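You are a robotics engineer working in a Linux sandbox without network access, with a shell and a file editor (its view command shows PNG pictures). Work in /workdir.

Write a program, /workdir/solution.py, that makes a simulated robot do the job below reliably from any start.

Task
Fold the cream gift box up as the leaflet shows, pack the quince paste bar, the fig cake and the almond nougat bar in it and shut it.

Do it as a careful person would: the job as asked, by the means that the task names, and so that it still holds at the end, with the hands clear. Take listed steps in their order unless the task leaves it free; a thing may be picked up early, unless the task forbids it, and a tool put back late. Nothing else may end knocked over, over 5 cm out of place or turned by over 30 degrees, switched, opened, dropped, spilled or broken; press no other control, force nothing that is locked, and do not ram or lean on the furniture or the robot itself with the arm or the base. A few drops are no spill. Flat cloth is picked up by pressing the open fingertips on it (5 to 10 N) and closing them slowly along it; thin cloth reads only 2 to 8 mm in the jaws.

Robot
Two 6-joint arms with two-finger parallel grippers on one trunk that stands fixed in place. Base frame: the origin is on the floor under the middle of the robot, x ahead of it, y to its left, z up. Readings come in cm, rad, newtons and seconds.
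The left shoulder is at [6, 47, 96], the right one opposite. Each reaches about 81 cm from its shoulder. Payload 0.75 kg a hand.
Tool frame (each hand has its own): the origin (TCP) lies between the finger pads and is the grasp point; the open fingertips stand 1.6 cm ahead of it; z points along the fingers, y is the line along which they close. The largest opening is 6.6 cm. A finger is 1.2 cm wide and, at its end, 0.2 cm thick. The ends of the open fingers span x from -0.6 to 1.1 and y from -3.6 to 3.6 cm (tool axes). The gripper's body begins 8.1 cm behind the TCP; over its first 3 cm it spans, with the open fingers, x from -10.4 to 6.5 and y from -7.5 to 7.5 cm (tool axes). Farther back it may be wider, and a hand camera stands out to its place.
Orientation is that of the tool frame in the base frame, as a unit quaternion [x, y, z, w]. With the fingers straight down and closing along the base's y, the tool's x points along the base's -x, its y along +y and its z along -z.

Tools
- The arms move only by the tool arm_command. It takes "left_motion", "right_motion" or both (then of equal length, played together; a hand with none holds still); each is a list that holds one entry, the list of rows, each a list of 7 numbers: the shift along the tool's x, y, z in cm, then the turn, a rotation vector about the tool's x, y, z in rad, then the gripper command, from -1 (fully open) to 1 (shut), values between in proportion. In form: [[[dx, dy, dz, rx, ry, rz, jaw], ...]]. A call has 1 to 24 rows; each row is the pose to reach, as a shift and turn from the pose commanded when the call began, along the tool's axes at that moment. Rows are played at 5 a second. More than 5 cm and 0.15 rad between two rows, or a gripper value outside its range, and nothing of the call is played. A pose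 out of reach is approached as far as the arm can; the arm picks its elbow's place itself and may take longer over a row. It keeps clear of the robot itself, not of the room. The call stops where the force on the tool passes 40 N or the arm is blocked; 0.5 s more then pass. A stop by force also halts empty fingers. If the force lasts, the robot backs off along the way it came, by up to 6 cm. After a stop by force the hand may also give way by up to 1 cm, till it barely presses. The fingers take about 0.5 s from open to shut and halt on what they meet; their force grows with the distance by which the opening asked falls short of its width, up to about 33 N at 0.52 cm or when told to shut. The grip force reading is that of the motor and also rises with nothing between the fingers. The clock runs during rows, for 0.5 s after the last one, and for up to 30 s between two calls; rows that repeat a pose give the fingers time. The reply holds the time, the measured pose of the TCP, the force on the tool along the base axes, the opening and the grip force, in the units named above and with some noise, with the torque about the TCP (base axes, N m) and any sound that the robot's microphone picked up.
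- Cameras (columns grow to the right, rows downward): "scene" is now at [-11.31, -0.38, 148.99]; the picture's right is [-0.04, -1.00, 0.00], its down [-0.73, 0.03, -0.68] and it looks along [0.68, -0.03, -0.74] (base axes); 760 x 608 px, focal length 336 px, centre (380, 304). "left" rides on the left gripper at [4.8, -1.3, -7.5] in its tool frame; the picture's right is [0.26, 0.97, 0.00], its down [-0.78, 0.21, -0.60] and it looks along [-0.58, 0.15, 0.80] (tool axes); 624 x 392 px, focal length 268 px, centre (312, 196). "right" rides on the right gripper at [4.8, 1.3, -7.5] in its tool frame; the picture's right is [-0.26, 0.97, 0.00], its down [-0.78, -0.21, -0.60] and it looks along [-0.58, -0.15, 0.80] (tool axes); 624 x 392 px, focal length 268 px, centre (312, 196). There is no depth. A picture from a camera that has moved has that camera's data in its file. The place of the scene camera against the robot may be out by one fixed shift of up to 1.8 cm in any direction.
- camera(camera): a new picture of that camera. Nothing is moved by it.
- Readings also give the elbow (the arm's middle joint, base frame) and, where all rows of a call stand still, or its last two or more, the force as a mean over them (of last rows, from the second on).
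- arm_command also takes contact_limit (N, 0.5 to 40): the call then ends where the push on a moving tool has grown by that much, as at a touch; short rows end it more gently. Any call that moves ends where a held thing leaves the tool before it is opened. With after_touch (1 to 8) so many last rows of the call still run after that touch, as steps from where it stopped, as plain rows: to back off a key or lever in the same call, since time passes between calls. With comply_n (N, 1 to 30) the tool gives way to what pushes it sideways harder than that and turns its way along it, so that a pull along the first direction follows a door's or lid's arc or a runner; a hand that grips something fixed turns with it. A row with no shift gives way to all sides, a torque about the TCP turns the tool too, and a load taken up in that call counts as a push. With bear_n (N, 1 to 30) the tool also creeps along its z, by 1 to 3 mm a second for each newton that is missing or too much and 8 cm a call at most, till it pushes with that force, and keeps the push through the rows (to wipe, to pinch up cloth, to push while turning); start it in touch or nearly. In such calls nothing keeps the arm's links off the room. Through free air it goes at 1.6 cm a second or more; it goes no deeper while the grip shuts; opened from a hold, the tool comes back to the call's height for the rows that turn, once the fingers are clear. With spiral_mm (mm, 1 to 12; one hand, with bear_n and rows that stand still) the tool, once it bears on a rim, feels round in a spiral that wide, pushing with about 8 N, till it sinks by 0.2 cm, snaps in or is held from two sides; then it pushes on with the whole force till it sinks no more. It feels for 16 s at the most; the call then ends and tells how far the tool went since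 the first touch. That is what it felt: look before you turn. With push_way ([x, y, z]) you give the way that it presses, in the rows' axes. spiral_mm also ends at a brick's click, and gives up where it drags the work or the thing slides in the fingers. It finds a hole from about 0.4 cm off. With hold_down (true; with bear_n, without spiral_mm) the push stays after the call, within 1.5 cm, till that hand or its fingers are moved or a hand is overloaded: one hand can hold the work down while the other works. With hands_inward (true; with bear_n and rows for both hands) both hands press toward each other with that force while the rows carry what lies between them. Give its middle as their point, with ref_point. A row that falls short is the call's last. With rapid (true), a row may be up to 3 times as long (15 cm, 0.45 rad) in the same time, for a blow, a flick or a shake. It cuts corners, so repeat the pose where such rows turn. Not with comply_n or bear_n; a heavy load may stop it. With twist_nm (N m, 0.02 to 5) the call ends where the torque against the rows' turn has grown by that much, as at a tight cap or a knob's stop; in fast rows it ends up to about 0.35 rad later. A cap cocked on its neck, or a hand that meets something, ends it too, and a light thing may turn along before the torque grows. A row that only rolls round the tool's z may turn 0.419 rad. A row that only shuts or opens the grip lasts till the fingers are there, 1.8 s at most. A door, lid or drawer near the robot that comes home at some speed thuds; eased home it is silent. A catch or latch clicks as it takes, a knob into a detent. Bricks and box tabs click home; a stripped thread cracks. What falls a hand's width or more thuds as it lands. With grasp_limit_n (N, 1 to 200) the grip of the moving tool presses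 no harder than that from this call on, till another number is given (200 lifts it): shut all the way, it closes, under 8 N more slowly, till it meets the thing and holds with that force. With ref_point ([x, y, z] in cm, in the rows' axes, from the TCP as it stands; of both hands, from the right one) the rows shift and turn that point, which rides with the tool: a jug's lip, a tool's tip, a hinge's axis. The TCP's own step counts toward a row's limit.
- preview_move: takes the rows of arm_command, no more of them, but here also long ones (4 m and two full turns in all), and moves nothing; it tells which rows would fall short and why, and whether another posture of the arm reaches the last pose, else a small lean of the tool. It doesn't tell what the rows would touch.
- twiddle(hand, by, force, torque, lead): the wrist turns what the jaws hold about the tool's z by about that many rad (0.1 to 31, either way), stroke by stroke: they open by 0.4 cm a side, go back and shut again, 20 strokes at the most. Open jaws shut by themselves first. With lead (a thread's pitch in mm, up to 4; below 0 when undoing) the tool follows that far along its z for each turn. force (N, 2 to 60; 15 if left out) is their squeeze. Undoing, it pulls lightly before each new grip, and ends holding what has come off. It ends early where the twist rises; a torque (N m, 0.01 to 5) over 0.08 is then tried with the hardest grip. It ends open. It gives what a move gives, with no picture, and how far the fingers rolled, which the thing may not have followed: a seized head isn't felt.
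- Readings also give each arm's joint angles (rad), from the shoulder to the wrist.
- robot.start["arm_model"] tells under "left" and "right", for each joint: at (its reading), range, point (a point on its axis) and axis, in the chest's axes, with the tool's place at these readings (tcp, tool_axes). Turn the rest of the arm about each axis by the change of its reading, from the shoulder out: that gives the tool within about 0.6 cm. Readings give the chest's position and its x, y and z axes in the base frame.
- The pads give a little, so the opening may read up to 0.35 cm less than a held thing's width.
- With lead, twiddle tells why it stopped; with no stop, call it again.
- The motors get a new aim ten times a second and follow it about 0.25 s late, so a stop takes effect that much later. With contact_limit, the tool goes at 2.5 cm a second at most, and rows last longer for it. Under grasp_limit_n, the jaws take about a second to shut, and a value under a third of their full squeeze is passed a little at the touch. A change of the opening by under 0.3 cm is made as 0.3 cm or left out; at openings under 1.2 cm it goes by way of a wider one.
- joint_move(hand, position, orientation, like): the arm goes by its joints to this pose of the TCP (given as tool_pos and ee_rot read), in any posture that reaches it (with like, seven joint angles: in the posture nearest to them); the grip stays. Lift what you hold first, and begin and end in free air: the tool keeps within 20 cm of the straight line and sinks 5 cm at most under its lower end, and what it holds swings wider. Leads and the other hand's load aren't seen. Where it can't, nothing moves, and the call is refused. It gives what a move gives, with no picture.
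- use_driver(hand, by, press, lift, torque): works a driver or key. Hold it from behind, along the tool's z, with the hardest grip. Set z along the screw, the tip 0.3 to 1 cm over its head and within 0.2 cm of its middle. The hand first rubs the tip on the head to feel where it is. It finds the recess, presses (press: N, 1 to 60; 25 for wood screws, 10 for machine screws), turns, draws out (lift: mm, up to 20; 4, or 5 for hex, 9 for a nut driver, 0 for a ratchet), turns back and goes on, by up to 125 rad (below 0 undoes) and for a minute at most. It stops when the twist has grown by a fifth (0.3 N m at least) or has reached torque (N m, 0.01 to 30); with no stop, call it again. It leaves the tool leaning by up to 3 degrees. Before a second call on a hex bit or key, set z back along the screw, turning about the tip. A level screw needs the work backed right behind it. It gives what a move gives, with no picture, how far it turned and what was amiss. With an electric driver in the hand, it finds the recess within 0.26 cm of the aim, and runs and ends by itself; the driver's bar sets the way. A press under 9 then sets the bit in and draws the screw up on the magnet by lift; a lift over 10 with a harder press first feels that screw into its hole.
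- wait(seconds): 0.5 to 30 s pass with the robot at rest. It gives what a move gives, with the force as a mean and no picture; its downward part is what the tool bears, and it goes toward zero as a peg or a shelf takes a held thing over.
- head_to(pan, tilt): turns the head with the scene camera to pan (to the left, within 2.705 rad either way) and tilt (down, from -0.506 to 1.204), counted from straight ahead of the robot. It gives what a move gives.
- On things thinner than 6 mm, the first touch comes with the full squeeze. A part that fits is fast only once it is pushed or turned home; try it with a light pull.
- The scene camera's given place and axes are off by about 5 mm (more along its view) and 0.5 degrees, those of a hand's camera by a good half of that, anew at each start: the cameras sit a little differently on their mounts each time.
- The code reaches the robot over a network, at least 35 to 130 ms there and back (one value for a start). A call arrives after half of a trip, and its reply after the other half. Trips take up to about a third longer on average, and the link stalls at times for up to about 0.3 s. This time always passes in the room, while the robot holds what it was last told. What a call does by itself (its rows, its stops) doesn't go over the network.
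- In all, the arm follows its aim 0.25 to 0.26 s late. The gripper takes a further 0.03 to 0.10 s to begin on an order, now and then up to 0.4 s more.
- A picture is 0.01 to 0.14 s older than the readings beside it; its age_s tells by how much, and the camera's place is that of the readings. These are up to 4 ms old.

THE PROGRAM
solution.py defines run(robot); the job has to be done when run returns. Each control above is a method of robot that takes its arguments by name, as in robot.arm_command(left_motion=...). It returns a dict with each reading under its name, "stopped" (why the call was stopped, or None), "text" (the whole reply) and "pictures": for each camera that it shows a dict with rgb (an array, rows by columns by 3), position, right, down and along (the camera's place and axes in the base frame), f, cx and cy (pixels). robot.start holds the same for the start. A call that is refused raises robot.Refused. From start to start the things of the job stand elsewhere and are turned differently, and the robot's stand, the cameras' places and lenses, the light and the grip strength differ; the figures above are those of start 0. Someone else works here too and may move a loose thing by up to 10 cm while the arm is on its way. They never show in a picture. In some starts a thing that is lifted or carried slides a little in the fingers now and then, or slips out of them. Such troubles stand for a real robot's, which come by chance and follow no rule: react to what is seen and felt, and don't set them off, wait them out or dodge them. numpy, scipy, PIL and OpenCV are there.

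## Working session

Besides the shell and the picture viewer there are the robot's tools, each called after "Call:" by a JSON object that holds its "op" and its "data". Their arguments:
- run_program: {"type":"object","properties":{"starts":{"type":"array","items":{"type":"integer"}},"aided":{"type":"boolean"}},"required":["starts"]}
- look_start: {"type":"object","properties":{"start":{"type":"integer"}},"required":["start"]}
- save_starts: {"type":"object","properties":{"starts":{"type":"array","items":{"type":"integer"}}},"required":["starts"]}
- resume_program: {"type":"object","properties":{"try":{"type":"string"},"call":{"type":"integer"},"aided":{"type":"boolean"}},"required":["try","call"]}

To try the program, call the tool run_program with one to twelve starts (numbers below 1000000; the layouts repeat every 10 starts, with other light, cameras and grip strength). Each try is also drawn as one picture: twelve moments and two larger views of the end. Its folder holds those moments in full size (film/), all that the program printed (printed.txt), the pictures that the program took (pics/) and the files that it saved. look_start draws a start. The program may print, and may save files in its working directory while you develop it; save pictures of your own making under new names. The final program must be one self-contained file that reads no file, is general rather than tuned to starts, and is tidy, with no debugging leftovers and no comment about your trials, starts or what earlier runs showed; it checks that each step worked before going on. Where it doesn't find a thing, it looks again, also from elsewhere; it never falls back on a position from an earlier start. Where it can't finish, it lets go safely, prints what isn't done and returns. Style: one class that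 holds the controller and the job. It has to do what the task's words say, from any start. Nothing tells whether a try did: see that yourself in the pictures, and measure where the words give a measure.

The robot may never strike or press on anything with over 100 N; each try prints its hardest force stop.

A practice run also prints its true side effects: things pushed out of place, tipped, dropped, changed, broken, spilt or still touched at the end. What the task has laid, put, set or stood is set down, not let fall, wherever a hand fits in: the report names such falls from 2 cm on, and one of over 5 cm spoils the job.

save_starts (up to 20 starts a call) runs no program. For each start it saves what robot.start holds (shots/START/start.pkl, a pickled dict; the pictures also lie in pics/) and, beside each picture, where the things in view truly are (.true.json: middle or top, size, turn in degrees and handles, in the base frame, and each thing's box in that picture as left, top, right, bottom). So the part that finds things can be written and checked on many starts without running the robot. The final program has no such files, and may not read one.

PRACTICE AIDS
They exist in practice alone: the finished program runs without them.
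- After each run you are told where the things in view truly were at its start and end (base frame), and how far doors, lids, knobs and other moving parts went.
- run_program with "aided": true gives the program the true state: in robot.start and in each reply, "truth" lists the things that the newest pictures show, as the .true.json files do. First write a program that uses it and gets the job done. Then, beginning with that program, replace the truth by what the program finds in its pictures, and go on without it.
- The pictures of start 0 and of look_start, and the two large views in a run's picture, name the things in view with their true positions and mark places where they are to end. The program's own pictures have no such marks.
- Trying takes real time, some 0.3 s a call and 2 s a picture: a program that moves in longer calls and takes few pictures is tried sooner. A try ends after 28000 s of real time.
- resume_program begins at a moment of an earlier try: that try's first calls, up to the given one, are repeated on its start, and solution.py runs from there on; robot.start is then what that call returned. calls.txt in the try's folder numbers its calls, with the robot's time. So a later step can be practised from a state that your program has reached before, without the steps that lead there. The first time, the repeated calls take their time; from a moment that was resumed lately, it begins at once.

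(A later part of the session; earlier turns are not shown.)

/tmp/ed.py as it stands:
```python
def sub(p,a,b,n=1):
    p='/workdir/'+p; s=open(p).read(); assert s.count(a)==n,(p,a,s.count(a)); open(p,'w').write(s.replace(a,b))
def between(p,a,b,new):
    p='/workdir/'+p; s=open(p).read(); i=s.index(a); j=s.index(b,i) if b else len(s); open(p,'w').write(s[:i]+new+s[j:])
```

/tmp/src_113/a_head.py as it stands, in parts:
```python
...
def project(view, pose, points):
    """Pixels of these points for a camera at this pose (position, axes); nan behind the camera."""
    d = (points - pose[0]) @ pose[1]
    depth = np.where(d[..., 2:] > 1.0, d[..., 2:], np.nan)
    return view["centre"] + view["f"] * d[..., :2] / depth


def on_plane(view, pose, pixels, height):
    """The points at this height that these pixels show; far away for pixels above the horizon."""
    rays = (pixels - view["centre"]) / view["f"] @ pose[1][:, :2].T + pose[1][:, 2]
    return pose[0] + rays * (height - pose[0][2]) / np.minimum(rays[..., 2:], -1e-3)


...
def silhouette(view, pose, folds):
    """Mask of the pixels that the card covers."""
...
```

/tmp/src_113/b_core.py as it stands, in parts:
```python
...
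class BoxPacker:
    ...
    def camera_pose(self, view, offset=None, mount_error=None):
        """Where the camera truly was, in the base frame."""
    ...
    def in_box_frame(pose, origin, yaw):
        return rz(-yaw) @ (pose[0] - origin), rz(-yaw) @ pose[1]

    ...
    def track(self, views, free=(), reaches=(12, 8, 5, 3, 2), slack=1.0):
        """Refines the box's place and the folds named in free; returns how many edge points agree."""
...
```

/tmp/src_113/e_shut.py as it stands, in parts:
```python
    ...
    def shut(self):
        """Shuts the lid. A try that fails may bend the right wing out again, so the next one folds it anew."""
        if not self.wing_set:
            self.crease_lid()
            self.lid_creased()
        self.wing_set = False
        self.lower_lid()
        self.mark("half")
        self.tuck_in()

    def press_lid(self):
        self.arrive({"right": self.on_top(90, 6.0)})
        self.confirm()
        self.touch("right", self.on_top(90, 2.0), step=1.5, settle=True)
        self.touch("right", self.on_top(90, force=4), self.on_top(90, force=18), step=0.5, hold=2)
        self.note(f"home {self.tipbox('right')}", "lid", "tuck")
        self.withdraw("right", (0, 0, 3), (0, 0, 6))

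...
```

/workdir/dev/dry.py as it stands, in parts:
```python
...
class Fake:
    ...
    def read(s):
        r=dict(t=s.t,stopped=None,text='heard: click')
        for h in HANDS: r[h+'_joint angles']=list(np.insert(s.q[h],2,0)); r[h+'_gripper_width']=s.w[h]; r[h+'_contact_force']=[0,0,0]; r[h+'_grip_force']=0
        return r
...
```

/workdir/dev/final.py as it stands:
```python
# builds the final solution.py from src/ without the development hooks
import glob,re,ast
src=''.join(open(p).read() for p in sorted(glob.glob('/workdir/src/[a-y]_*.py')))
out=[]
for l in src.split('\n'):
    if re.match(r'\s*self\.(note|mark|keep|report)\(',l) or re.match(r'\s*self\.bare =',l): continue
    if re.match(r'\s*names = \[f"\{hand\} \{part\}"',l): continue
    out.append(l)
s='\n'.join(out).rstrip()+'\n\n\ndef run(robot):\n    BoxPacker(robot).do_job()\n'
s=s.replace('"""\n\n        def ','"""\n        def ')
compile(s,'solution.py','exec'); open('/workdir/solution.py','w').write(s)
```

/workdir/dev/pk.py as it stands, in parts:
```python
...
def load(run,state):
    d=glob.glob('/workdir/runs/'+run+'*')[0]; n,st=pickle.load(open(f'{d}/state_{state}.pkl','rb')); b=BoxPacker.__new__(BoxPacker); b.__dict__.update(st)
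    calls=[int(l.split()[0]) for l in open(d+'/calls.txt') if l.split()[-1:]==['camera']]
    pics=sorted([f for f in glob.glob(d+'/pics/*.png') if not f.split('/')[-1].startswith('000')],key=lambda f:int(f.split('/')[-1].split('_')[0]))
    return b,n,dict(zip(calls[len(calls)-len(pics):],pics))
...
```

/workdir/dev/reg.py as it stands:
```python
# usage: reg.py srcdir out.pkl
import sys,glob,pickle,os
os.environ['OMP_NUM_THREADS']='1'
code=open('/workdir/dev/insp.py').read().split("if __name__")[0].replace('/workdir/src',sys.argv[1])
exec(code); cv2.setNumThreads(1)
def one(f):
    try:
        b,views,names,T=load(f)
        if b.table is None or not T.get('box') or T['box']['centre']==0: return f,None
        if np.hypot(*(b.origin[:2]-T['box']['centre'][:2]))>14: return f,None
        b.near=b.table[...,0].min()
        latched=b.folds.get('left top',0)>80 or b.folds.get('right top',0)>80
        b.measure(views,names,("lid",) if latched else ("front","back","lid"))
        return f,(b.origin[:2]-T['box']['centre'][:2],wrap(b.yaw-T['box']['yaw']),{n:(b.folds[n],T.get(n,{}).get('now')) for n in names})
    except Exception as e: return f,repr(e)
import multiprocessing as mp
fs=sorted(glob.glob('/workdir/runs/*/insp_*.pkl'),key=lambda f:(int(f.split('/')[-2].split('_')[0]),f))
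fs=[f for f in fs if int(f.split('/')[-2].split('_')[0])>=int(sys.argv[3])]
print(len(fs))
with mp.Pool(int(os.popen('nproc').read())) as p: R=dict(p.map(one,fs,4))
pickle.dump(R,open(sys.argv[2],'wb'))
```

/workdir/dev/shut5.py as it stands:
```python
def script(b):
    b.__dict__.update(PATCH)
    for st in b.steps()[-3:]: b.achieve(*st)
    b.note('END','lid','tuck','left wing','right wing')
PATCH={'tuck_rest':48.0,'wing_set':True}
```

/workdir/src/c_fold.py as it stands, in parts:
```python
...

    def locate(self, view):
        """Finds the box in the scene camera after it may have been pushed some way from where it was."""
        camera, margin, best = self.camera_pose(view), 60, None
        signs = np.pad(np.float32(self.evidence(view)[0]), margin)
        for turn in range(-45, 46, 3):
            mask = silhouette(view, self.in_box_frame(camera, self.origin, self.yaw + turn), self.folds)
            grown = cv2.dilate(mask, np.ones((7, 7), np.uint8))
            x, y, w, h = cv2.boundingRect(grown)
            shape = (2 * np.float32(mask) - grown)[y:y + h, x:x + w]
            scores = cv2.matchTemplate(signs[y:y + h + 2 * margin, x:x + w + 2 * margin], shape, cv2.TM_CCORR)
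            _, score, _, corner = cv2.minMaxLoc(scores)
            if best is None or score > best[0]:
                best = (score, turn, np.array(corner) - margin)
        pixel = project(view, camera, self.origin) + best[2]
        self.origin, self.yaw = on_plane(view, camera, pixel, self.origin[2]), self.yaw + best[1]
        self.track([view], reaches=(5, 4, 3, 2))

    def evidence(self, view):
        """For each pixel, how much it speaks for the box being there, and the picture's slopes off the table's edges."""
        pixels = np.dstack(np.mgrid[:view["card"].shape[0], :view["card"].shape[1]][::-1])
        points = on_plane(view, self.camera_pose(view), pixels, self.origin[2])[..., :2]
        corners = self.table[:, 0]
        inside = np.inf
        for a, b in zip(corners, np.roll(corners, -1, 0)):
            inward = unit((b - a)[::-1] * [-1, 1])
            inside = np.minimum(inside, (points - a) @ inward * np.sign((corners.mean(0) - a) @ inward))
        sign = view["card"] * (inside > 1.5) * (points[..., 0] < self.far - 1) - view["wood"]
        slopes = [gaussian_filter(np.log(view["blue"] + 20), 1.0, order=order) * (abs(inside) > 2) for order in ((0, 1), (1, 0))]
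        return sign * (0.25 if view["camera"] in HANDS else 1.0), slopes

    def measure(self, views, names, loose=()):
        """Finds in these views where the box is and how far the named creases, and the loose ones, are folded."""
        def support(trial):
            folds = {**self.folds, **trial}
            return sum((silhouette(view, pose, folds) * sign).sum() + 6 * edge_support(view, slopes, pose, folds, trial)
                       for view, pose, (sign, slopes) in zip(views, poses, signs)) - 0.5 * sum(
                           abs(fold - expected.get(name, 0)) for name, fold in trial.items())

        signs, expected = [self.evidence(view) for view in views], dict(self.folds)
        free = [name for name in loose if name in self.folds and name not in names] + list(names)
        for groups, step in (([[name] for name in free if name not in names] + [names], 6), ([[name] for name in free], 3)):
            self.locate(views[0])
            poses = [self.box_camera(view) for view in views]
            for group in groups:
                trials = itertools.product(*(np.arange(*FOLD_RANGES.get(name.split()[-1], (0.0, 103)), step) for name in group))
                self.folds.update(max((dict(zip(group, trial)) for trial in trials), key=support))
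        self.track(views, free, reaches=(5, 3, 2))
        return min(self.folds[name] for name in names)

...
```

```bash
cd /workdir && python3 - <<'E'
exec(open('/tmp/ed.py').read())
between('src/c_fold.py','    def locate(self, view):','    def evidence(self, view):','''    def locate(self, view, lids=()):
        """Finds the box in the scene camera after it may have been pushed some way, or its lid have sprung to one of these folds."""
        camera, margin, best = self.camera_pose(view), 60, None
        signs = np.pad(np.float32(self.evidence(view)[0]), margin)
        for folds, turn in itertools.product([self.folds] + [{**self.folds, "lid": lid} for lid in lids], range(-45, 46, 3)):
            mask = silhouette(view, self.in_box_frame(camera, self.origin, self.yaw + turn), folds)
            grown = cv2.dilate(mask, np.ones((7, 7), np.uint8))
            x, y, w, h = cv2.boundingRect(grown)
            shape = (2 * np.float32(mask) - grown)[y:y + h, x:x + w]
            scores = cv2.matchTemplate(signs[y:y + h + 2 * margin, x:x + w + 2 * margin], shape, cv2.TM_CCORR)
            _, score, _, corner = cv2.minMaxLoc(scores)
            if best is None or score > best[0]:
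                best = (score, np.array(corner) - margin, self.yaw + turn, folds)
        _, shift, self.yaw, self.folds = best
        self.origin = on_plane(view, camera, project(view, camera, self.origin) + shift, self.origin[2])
        self.track([view], reaches=(5, 4, 3, 2))

''')
sub('src/c_fold.py','''            self.locate(views[0])
''','''            self.locate(views[0], (5.0, 20.0, 40.0) if "lid" in names else ())
''')
E
sed -n 10,30p src/c_fold.py
sed -i 's/if b.table is None or/if (len(sys.argv)>4 and sys.argv[4] not in names) or b.table is None or/' dev/reg.py
(time timeout 570 python3 dev/reg.py /workdir/src /tmp/reg_new.pkl 83 lid) 2>&1 | tail -5
python3 - <<'E'
import pickle,numpy as np
R=pickle.load(open('/tmp/reg_new.pkl','rb'))
ok={f:r for f,r in R.items() if isinstance(r,tuple)}
print(len(R),len(ok),[ (f[-30:],r) for f,r in R.items() if isinstance(r,str)][:5])
e=np.array([np.hypot(*r[0]) for r in ok.values()]); y=np.array([abs(r[1]) for r in ok.values()])
print(np.percentile(e,[50,90,99,100]),np.percentile(y,[50,90,99,100]))
for f,r in ok.items():
    bad=[(n,round(a),b) for n,(a,b) in r[2].items() if b is not None and abs(a-b)>10]
    if np.hypot(*r[0])>1.0 or abs(r[1])>2.5 or bad: print(f[14:],r[0].round(2),round(r[1],1),bad)
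E
```

```text
        inside = cv2.erode(silhouette(view, self.box_camera(view), self.folds), np.ones((5, 5), np.uint8))
        bare, card = ((view[key] * inside).sum() for key in ("wood", "card"))
        self.bare = bare / (bare + card + 1)
        return bare < 0.12 * (bare + card) + 40

    def confirm(self):
        if not self.in_place():
            raise RuntimeError("the box has moved")

    def locate(self, view, lids=()):
        """Finds the box in the scene camera after it may have been pushed some way, or its lid have sprung to one of these folds."""
        camera, margin, best = self.camera_pose(view), 60, None
        signs = np.pad(np.float32(self.evidence(view)[0]), margin)
        for folds, turn in itertools.product([self.folds] + [{**self.folds, "lid": lid} for lid in lids], range(-45, 46, 3)):
            mask = silhouette(view, self.in_box_frame(camera, self.origin, self.yaw + turn), folds)
            grown = cv2.dilate(mask, np.ones((7, 7), np.uint8))
            x, y, w, h = cv2.boundingRect(grown)
            shape = (2 * np.float32(mask) - grown)[y:y + h, x:x + w]
            scores = cv2.matchTemplate(signs[y:y + h + 2 * margin, x:x + w + 2 * margin], shape, cv2.TM_CCORR)
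            _, score, _, corner = cv2.minMaxLoc(scores)
            if best is None or score > best[0]:
430

real	2m51.322s
user	2m40.881s
sys	0m4.759s
430 76 []
[0.48629259 0.796251   0.90225435 0.91681459] [0.50468774 0.96701156 1.32127391 1.38095356]
097_start37/insp_591.pkl [-0.56 -0.28] -0.9 [('tuck', 82, 92.5)]
101_start61/insp_525.pkl [ 0.18 -0.14] 0.2 [('tuck', 34, 44.6)]
103_start64/insp_605.pkl [ 0.17 -0.39] -0.9 [('lid', 101, 90.4)]
111_start70/insp_537.pkl [0.45 0.05] 0.6 [('tuck', 70, 47.0)]
```

```bash
cd /workdir && python3 - <<'E'
exec(open('/tmp/ed.py').read())
sub('src/e_shut.py','''        """Shuts the lid. A try that fails may bend the right wing out again, so the next one folds it anew."""
        if not self.wing_set:
''','''        """Shuts the lid. A try that fails may bend the right wing out again, so the next one folds it anew."""
        if self.folds["lid"] > 70:
            return self.press_lid()
        if not self.wing_set:
''')
E
python3 dev/mk.py dev/shut5.py 111_start70 shutting_lid_failed+
```

```text
111_start70 call 567
```

Call:
{"op": "resume_program", "data": {"try": "111_start70", "call": 567, "aided": true}}

```text
start 70: the program ran to its end; ended at 1146 s after 149 calls; force stops 0; side effects: none; picture: runs/114_start70/film.png
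truly, at the start (base frame, cm): cream gift box middle [48.4, -1.8, 74.1], turned 120.0 degrees; quince paste bar middle [40.0, 30.3, 75.0], turned 85.0 degrees; cream gift box inside top [48.1, -2.0, 74.3], turned 120.0 degrees; fig cake middle [51.2, 41.6, 75.0], turned -37.0 degrees; almond nougat bar middle [66.9, -39.6, 75.0], turned 100.0 degrees; cream gift box right inner wall middle [38.9, 14.5, 74.1], turned to 0.0 degrees (shut 90.0, open 0.0); cream gift box lid middle [34.1, -10.3, 74.1], turned to -0.0 degrees (shut 90.0, open 0.0); cream gift box tuck flap middle [27.3, -14.2, 74.1], turned to -0.0 degrees (shut 90.0, open 0.0); cream gift box right wall top middle [40.3, 11.9, 74.1], turned to 0.0 degrees (shut 90.0, open 0.0); cream gift box left lid wing middle [39.6, -19.9, 74.1], turned to 0.0 degrees (shut 90.0, open 0.0); cream gift box back wall middle [41.2, -6.1, 74.1], turned to -0.0 degrees (shut 90.0, open 0.0); cream gift box right outer wall middle [41.9, 9.4, 74.1], turned to 0.0 degrees (shut 90.0, open 0.0); cream gift box right lid wing middle [28.3, -0.7, 74.1], turned to 0.0 degrees (shut 90.0, open 0.0); cream gift box right front ear middle [49.2, 13.1, 74.1], turned to -0.0 degrees (shut 90.0, open 0.0); cream gift box right back ear middle [35.0, 4.8, 74.1], turned to 0.0 degrees (shut 90.0, open 0.0); cream gift box left back ear middle [47.6, -16.8, 74.1], turned to 0.0 degrees (shut 90.0, open 0.0)
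truly, at the end (base frame, cm): cream gift box left wall top middle [38.9, 10.8, 79.4], turned to 93.6 degrees (shut 90.0, open 0.0); cream gift box right wall top middle [39.4, -9.3, 79.4], turned to 93.6 degrees (shut 90.0, open 0.0); cream gift box left outer wall middle [38.9, 11.1, 76.8], turned to 89.5 degrees (shut 90.0, open 0.0); cream gift box left inner wall middle [38.9, 10.4, 76.8], turned to 85.6 degrees (shut 90.0, open 0.0); cream gift box left lid wing middle [38.9, 9.6, 77.3], turned to 100.6 degrees (shut 90.0, open 0.0); cream gift box right outer wall middle [39.4, -9.6, 76.8], turned to 89.5 degrees (shut 90.0, open 0.0); cream gift box right inner wall middle [39.3, -8.9, 76.8], turned to 85.6 degrees (shut 90.0, open 0.0); cream gift box right lid wing middle [39.3, -8.2, 77.3], turned to 97.9 degrees (shut 90.0, open 0.0); cream gift box lid middle [39.2, 0.7, 79.2], turned to 91.5 degrees (shut 90.0, open 0.0); cream gift box front wall middle [33.3, 0.6, 76.8], turned to 89.3 degrees (shut 90.0, open 0.0); cream gift box tuck flap middle [33.7, 0.6, 76.7], turned to 88.0 degrees (shut 90.0, open 0.0); cream gift box back wall middle [44.8, 0.9, 76.8], turned to 90.9 degrees (shut 90.0, open 0.0)
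truly, parts that move: cream gift box right inner wall turns from 90 (shut) to 0 (open) degrees: 0 at the start, 0 to 86.5 on the way, 85.6 at the end; cream gift box lid turns from 90 (shut) to 0 (open) degrees: -0 at the start, -0 to 91.5 on the way, 91.5 at the end; cream gift box tuck flap turns from 90 (shut) to 0 (open) degrees: -0 at the start, -0 to 109 on the way, 88 at the end; cream gift box right wall top turns from 90 (shut) to 0 (open) degrees: 0 at the start, 0 to 96 on the way, 93.6 at the end; cream gift box left lid wing turns from 90 (shut) to 0 (open) degrees: 0 at the start, -6.6 to 172 on the way, 100.6 at the end; cream gift box back wall turns from 90 (shut) to 0 (open) degrees: -0 at the start, -0 to 91.5 on the way, 90.9 at the end; cream gift box right outer wall turns from 90 (shut) to 0 (open) degrees: 0 at the start, 0 to 89.5 on the way, 89.5 at the end; cream gift box right lid wing turns from 90 (shut) to 0 (open) degrees: 0 at the start, 0 to 172 on the way, 97.9 at the end
```

```bash
cd /workdir && cut -c1-200 runs/114_start70/log.txt
```

```text
#572 912s    confirm bare 0.06
#575 916s    pinched 0.21 lid:6 tuck:48 box [38.2, 1.1, 74.1] -87.0 F [0 0 1] [ 3 -5  5]
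#578 919s    held lid:1 tuck:52 box [38.2, 1.1, 74.2] -87.0 F [0 0 0] [ 1  1 17]
#594 942s    136 lid:2 Lwing:155 box [38.0, 1.0, 74.2] -85.0 F [-5 -6  2] [ 4  1 18]
#597 948s    half 1.59 lag 1.17 1.98 lid:31 tuck:64 Lwing:158 Rwing:76 box [37.5, 1.0, 74.2] -88.0 F [0 4 6] [-4  6 14]
   #598 TEXT ['stopped in row 12 (left hand): the held thing left the tool; the commanded pose is now the measured one']
#599 952s    right out lid:30 Lwing:159 Rwing:76 tuck:59 box [37.4, 1.0, 74.2] -88.0 F [0 0 3] [ 0 -1  0]
#600 955s PRINT shutting the lid: the lid is caught on the box
#609 971s    INSPECT at [36.8  3. ] err [-0.13  0.12] 1.2 front:88/? back:88/? lid:19/15 tuck:61/59 Rwing:94/76
#609 971s MARK shutting_lid_failed
#614 983s    confirm bare 0.08
#617 986s    pinched 0.21 lid:16 tuck:49 box [37.0, 2.7, 74.1] -81.0 F [-5 -1  4] [0 0 0]
#620 990s    held lid:10 tuck:45 box [38.0, 1.0, 74.3] -88.0 tilt 2 F [-3 -1 15] [-1  0 -1]
#636 1014s    136 lid:16 Rwing:134 box [38.2, 0.9, 74.7] -88.0 tilt 5 F [-4  0 16] [ 4 -8  3]
#639 1019s    out lid:11 Rwing:98 tuck:44 box [38.4, 0.6, 74.2] -88.0 F [-1 -2 15] [-3  8 -6]
#647 1032s    INSPECT at [38.5  0.6] err [0.12 0.02] 1.2 front:88/? back:88/? lid:15/14 tuck:54/50
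#651 1042s    confirm bare 0.09
#654 1046s    pinched 0.21 lid:16 tuck:48 box [38.4, 0.7, 74.1] -88.0 F [ 0  1 -1] [ 3 -3  3]
#657 1049s    held lid:8 tuck:47 box [38.4, 0.7, 74.5] -88.0 tilt 3 F [ 1  1 -1] [ 0  1 14]
#673 1073s    136 lid:22 Lwing:144 box [38.6, 0.7, 75.3] -88.0 tilt 12 F [-4 -5  3] [ 2  0 16]
#676 1079s    half 1.53 lag 0.13 0.15 lid:44 tuck:48 Lwing:157 Rwing:98 box [38.5, 0.4, 74.1] -89.0 F [1 1 4] [-3  2  5]
#678 1082s    right out lid:44 Lwing:157 Rwing:98 tuck:48 box [38.5, 0.4, 74.1] -89.0 F [1 1 5] [-2  3 -7]
#678 1082s MARK half
#684 1094s    touch lid:44 tuck:54 box [38.5, 0.4, 74.1] -89.0 F [0 0 4] [-2  0  3]
#686 1098s    71 lag 0.70 lid:70 tuck:109 Lwing:159 box [39.1, 0.8, 74.1] -89.0 F [-3  2  9] [ 0 -6  1]
#688 1103s    on top lid:70 tuck:102 box [39.1, 0.7, 74.1] -89.0 F [-4 -1  8] [-1  1  5]
#690 1106s    left out lid:70 tuck:102 Lwing:101 box [39.1, 0.7, 74.1] -89.0 F [ 1  3 -8] [0 0 4]
#692 1108s    90 lid:91 tuck:88 box [39.1, 0.7, 74.1] -89.0 F [ 1  3 -7] [ 0 -1  8]
#695 1112s    free lid:91 tuck:88 Lwing:101 Rwing:98 box [39.1, 0.7, 74.1] -89.0 F [ 1  3 -6] [ 0  0 -5]
#701 1120s    INSPECT at [39.1  0.7] err [0.01 0.01] 1.1 front:88/89 back:88/91 lid:94/91 tuck:82/88
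#701 1120s MARK shutting_lid
#708 1133s    home [-0.89 -3.05  5.63] lid:91 tuck:88 box [39.1, 0.7, 74.1] -89.0 F [1 0 0] [ 1  0 22]
#715 1143s    INSPECT at [39.1  0.7] err [0.02 0.02] 1.1 front:88/89 back:88/91 lid:92/92 tuck:81/88
#715 1143s MARK pressing_lid_home
#716 1143s    END lid:92 tuck:88 Lwing:101 Rwing:98 box [39.1, 0.7, 74.1] -89.0 F [-3 -4  0] [ 5 -6  0]
```

View /workdir/runs/114_start70/film.png

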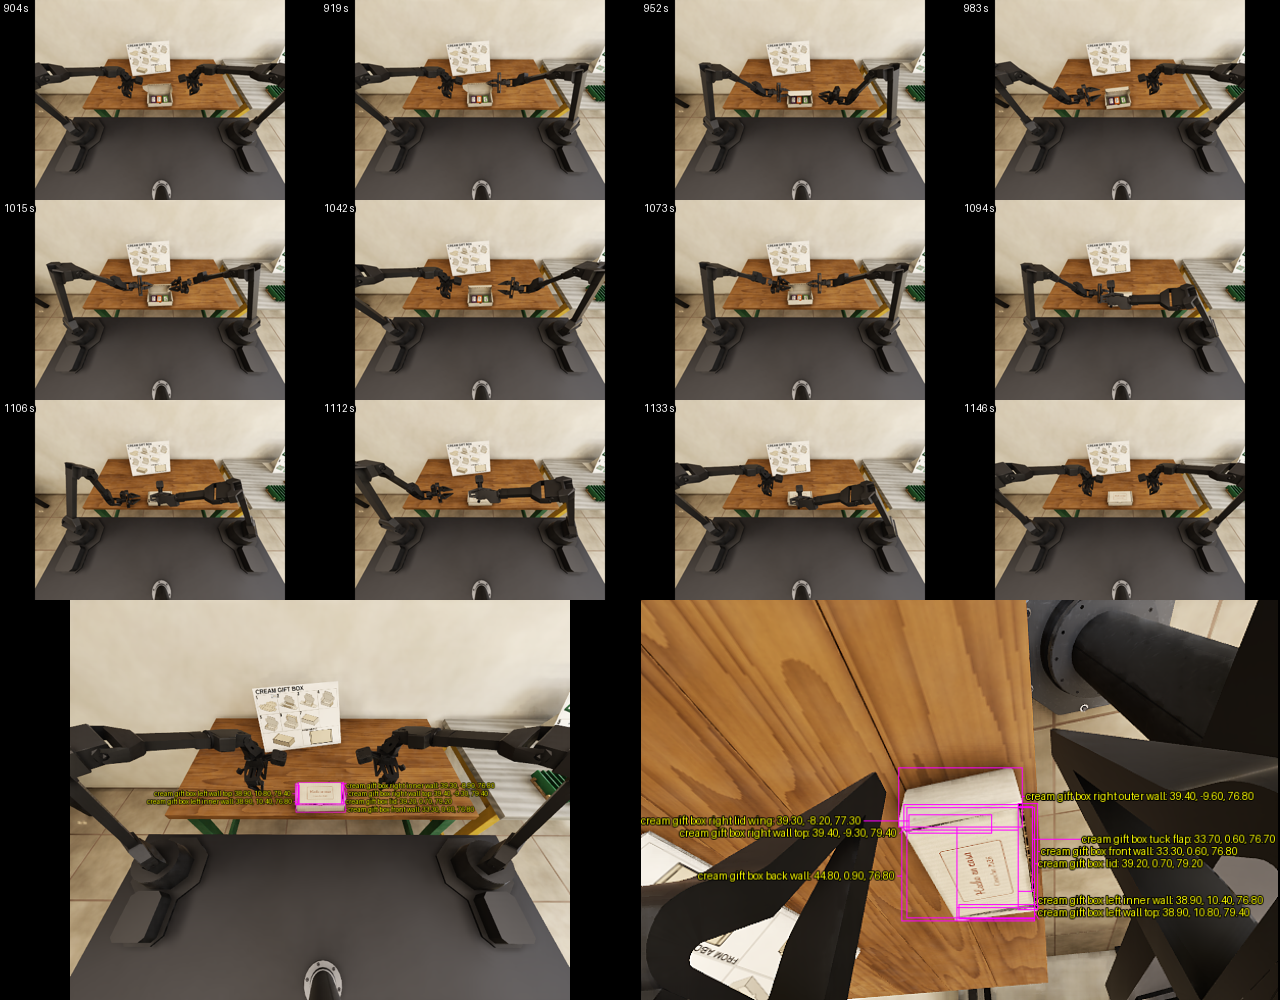

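```bash
cd /workdir && python3 dev/final.py && python3 dev/lint.py; grep -nE "self\.(note|mark|keep|report|log|tipbox|bare)|open\(|pickle|truth" solution.py; wc -l solution.py; awk 'length>140' solution.py | wc -l; python3 -m pyflakes solution.py 2>&1 | head; cp solution.py /tmp/solution_115.py; rm -rf /tmp/src_115; cp -r src /tmp/src_115
```

```text
unused local hand in easy_postures 112
unused local dx in easy_postures 112
unused local tip in levers 138
unused local frames in folded 210
unused local folds in align 304
unused local folds in errors 317
unused local pixels in colours 364
unused local step in move_both 551
unused local origin in state 661
unused local yaw in state 661
unused local attempt in find_blank 721
unused local pose in survey 730
unused local middle in blank_path 775
unused local turn in blank_path 775
unused local start in blank_path 775
unused local pace in drag 802
unused local point in drag 802
unused local tip in withdraw 925
unused local share in work 951
unused local top in side_latched 1218
unused local view in find_packets 1243
unused local seen in look_into_box 1257
unused local mask in look_into_box 1257
unused local turn in plan_carry 1275
unused local u in lambda 1397
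unused local tip in let_go_lid 1440
unused local outward in let_go_lid 1440
unused globals ['rim_samples', 'run']
unused methods ['__init__', 'do_job']
undefined attrs []
unread attrs []
dups []
long lines 42
1630 solution.py
1
python3.13: No module named pyflakes
```

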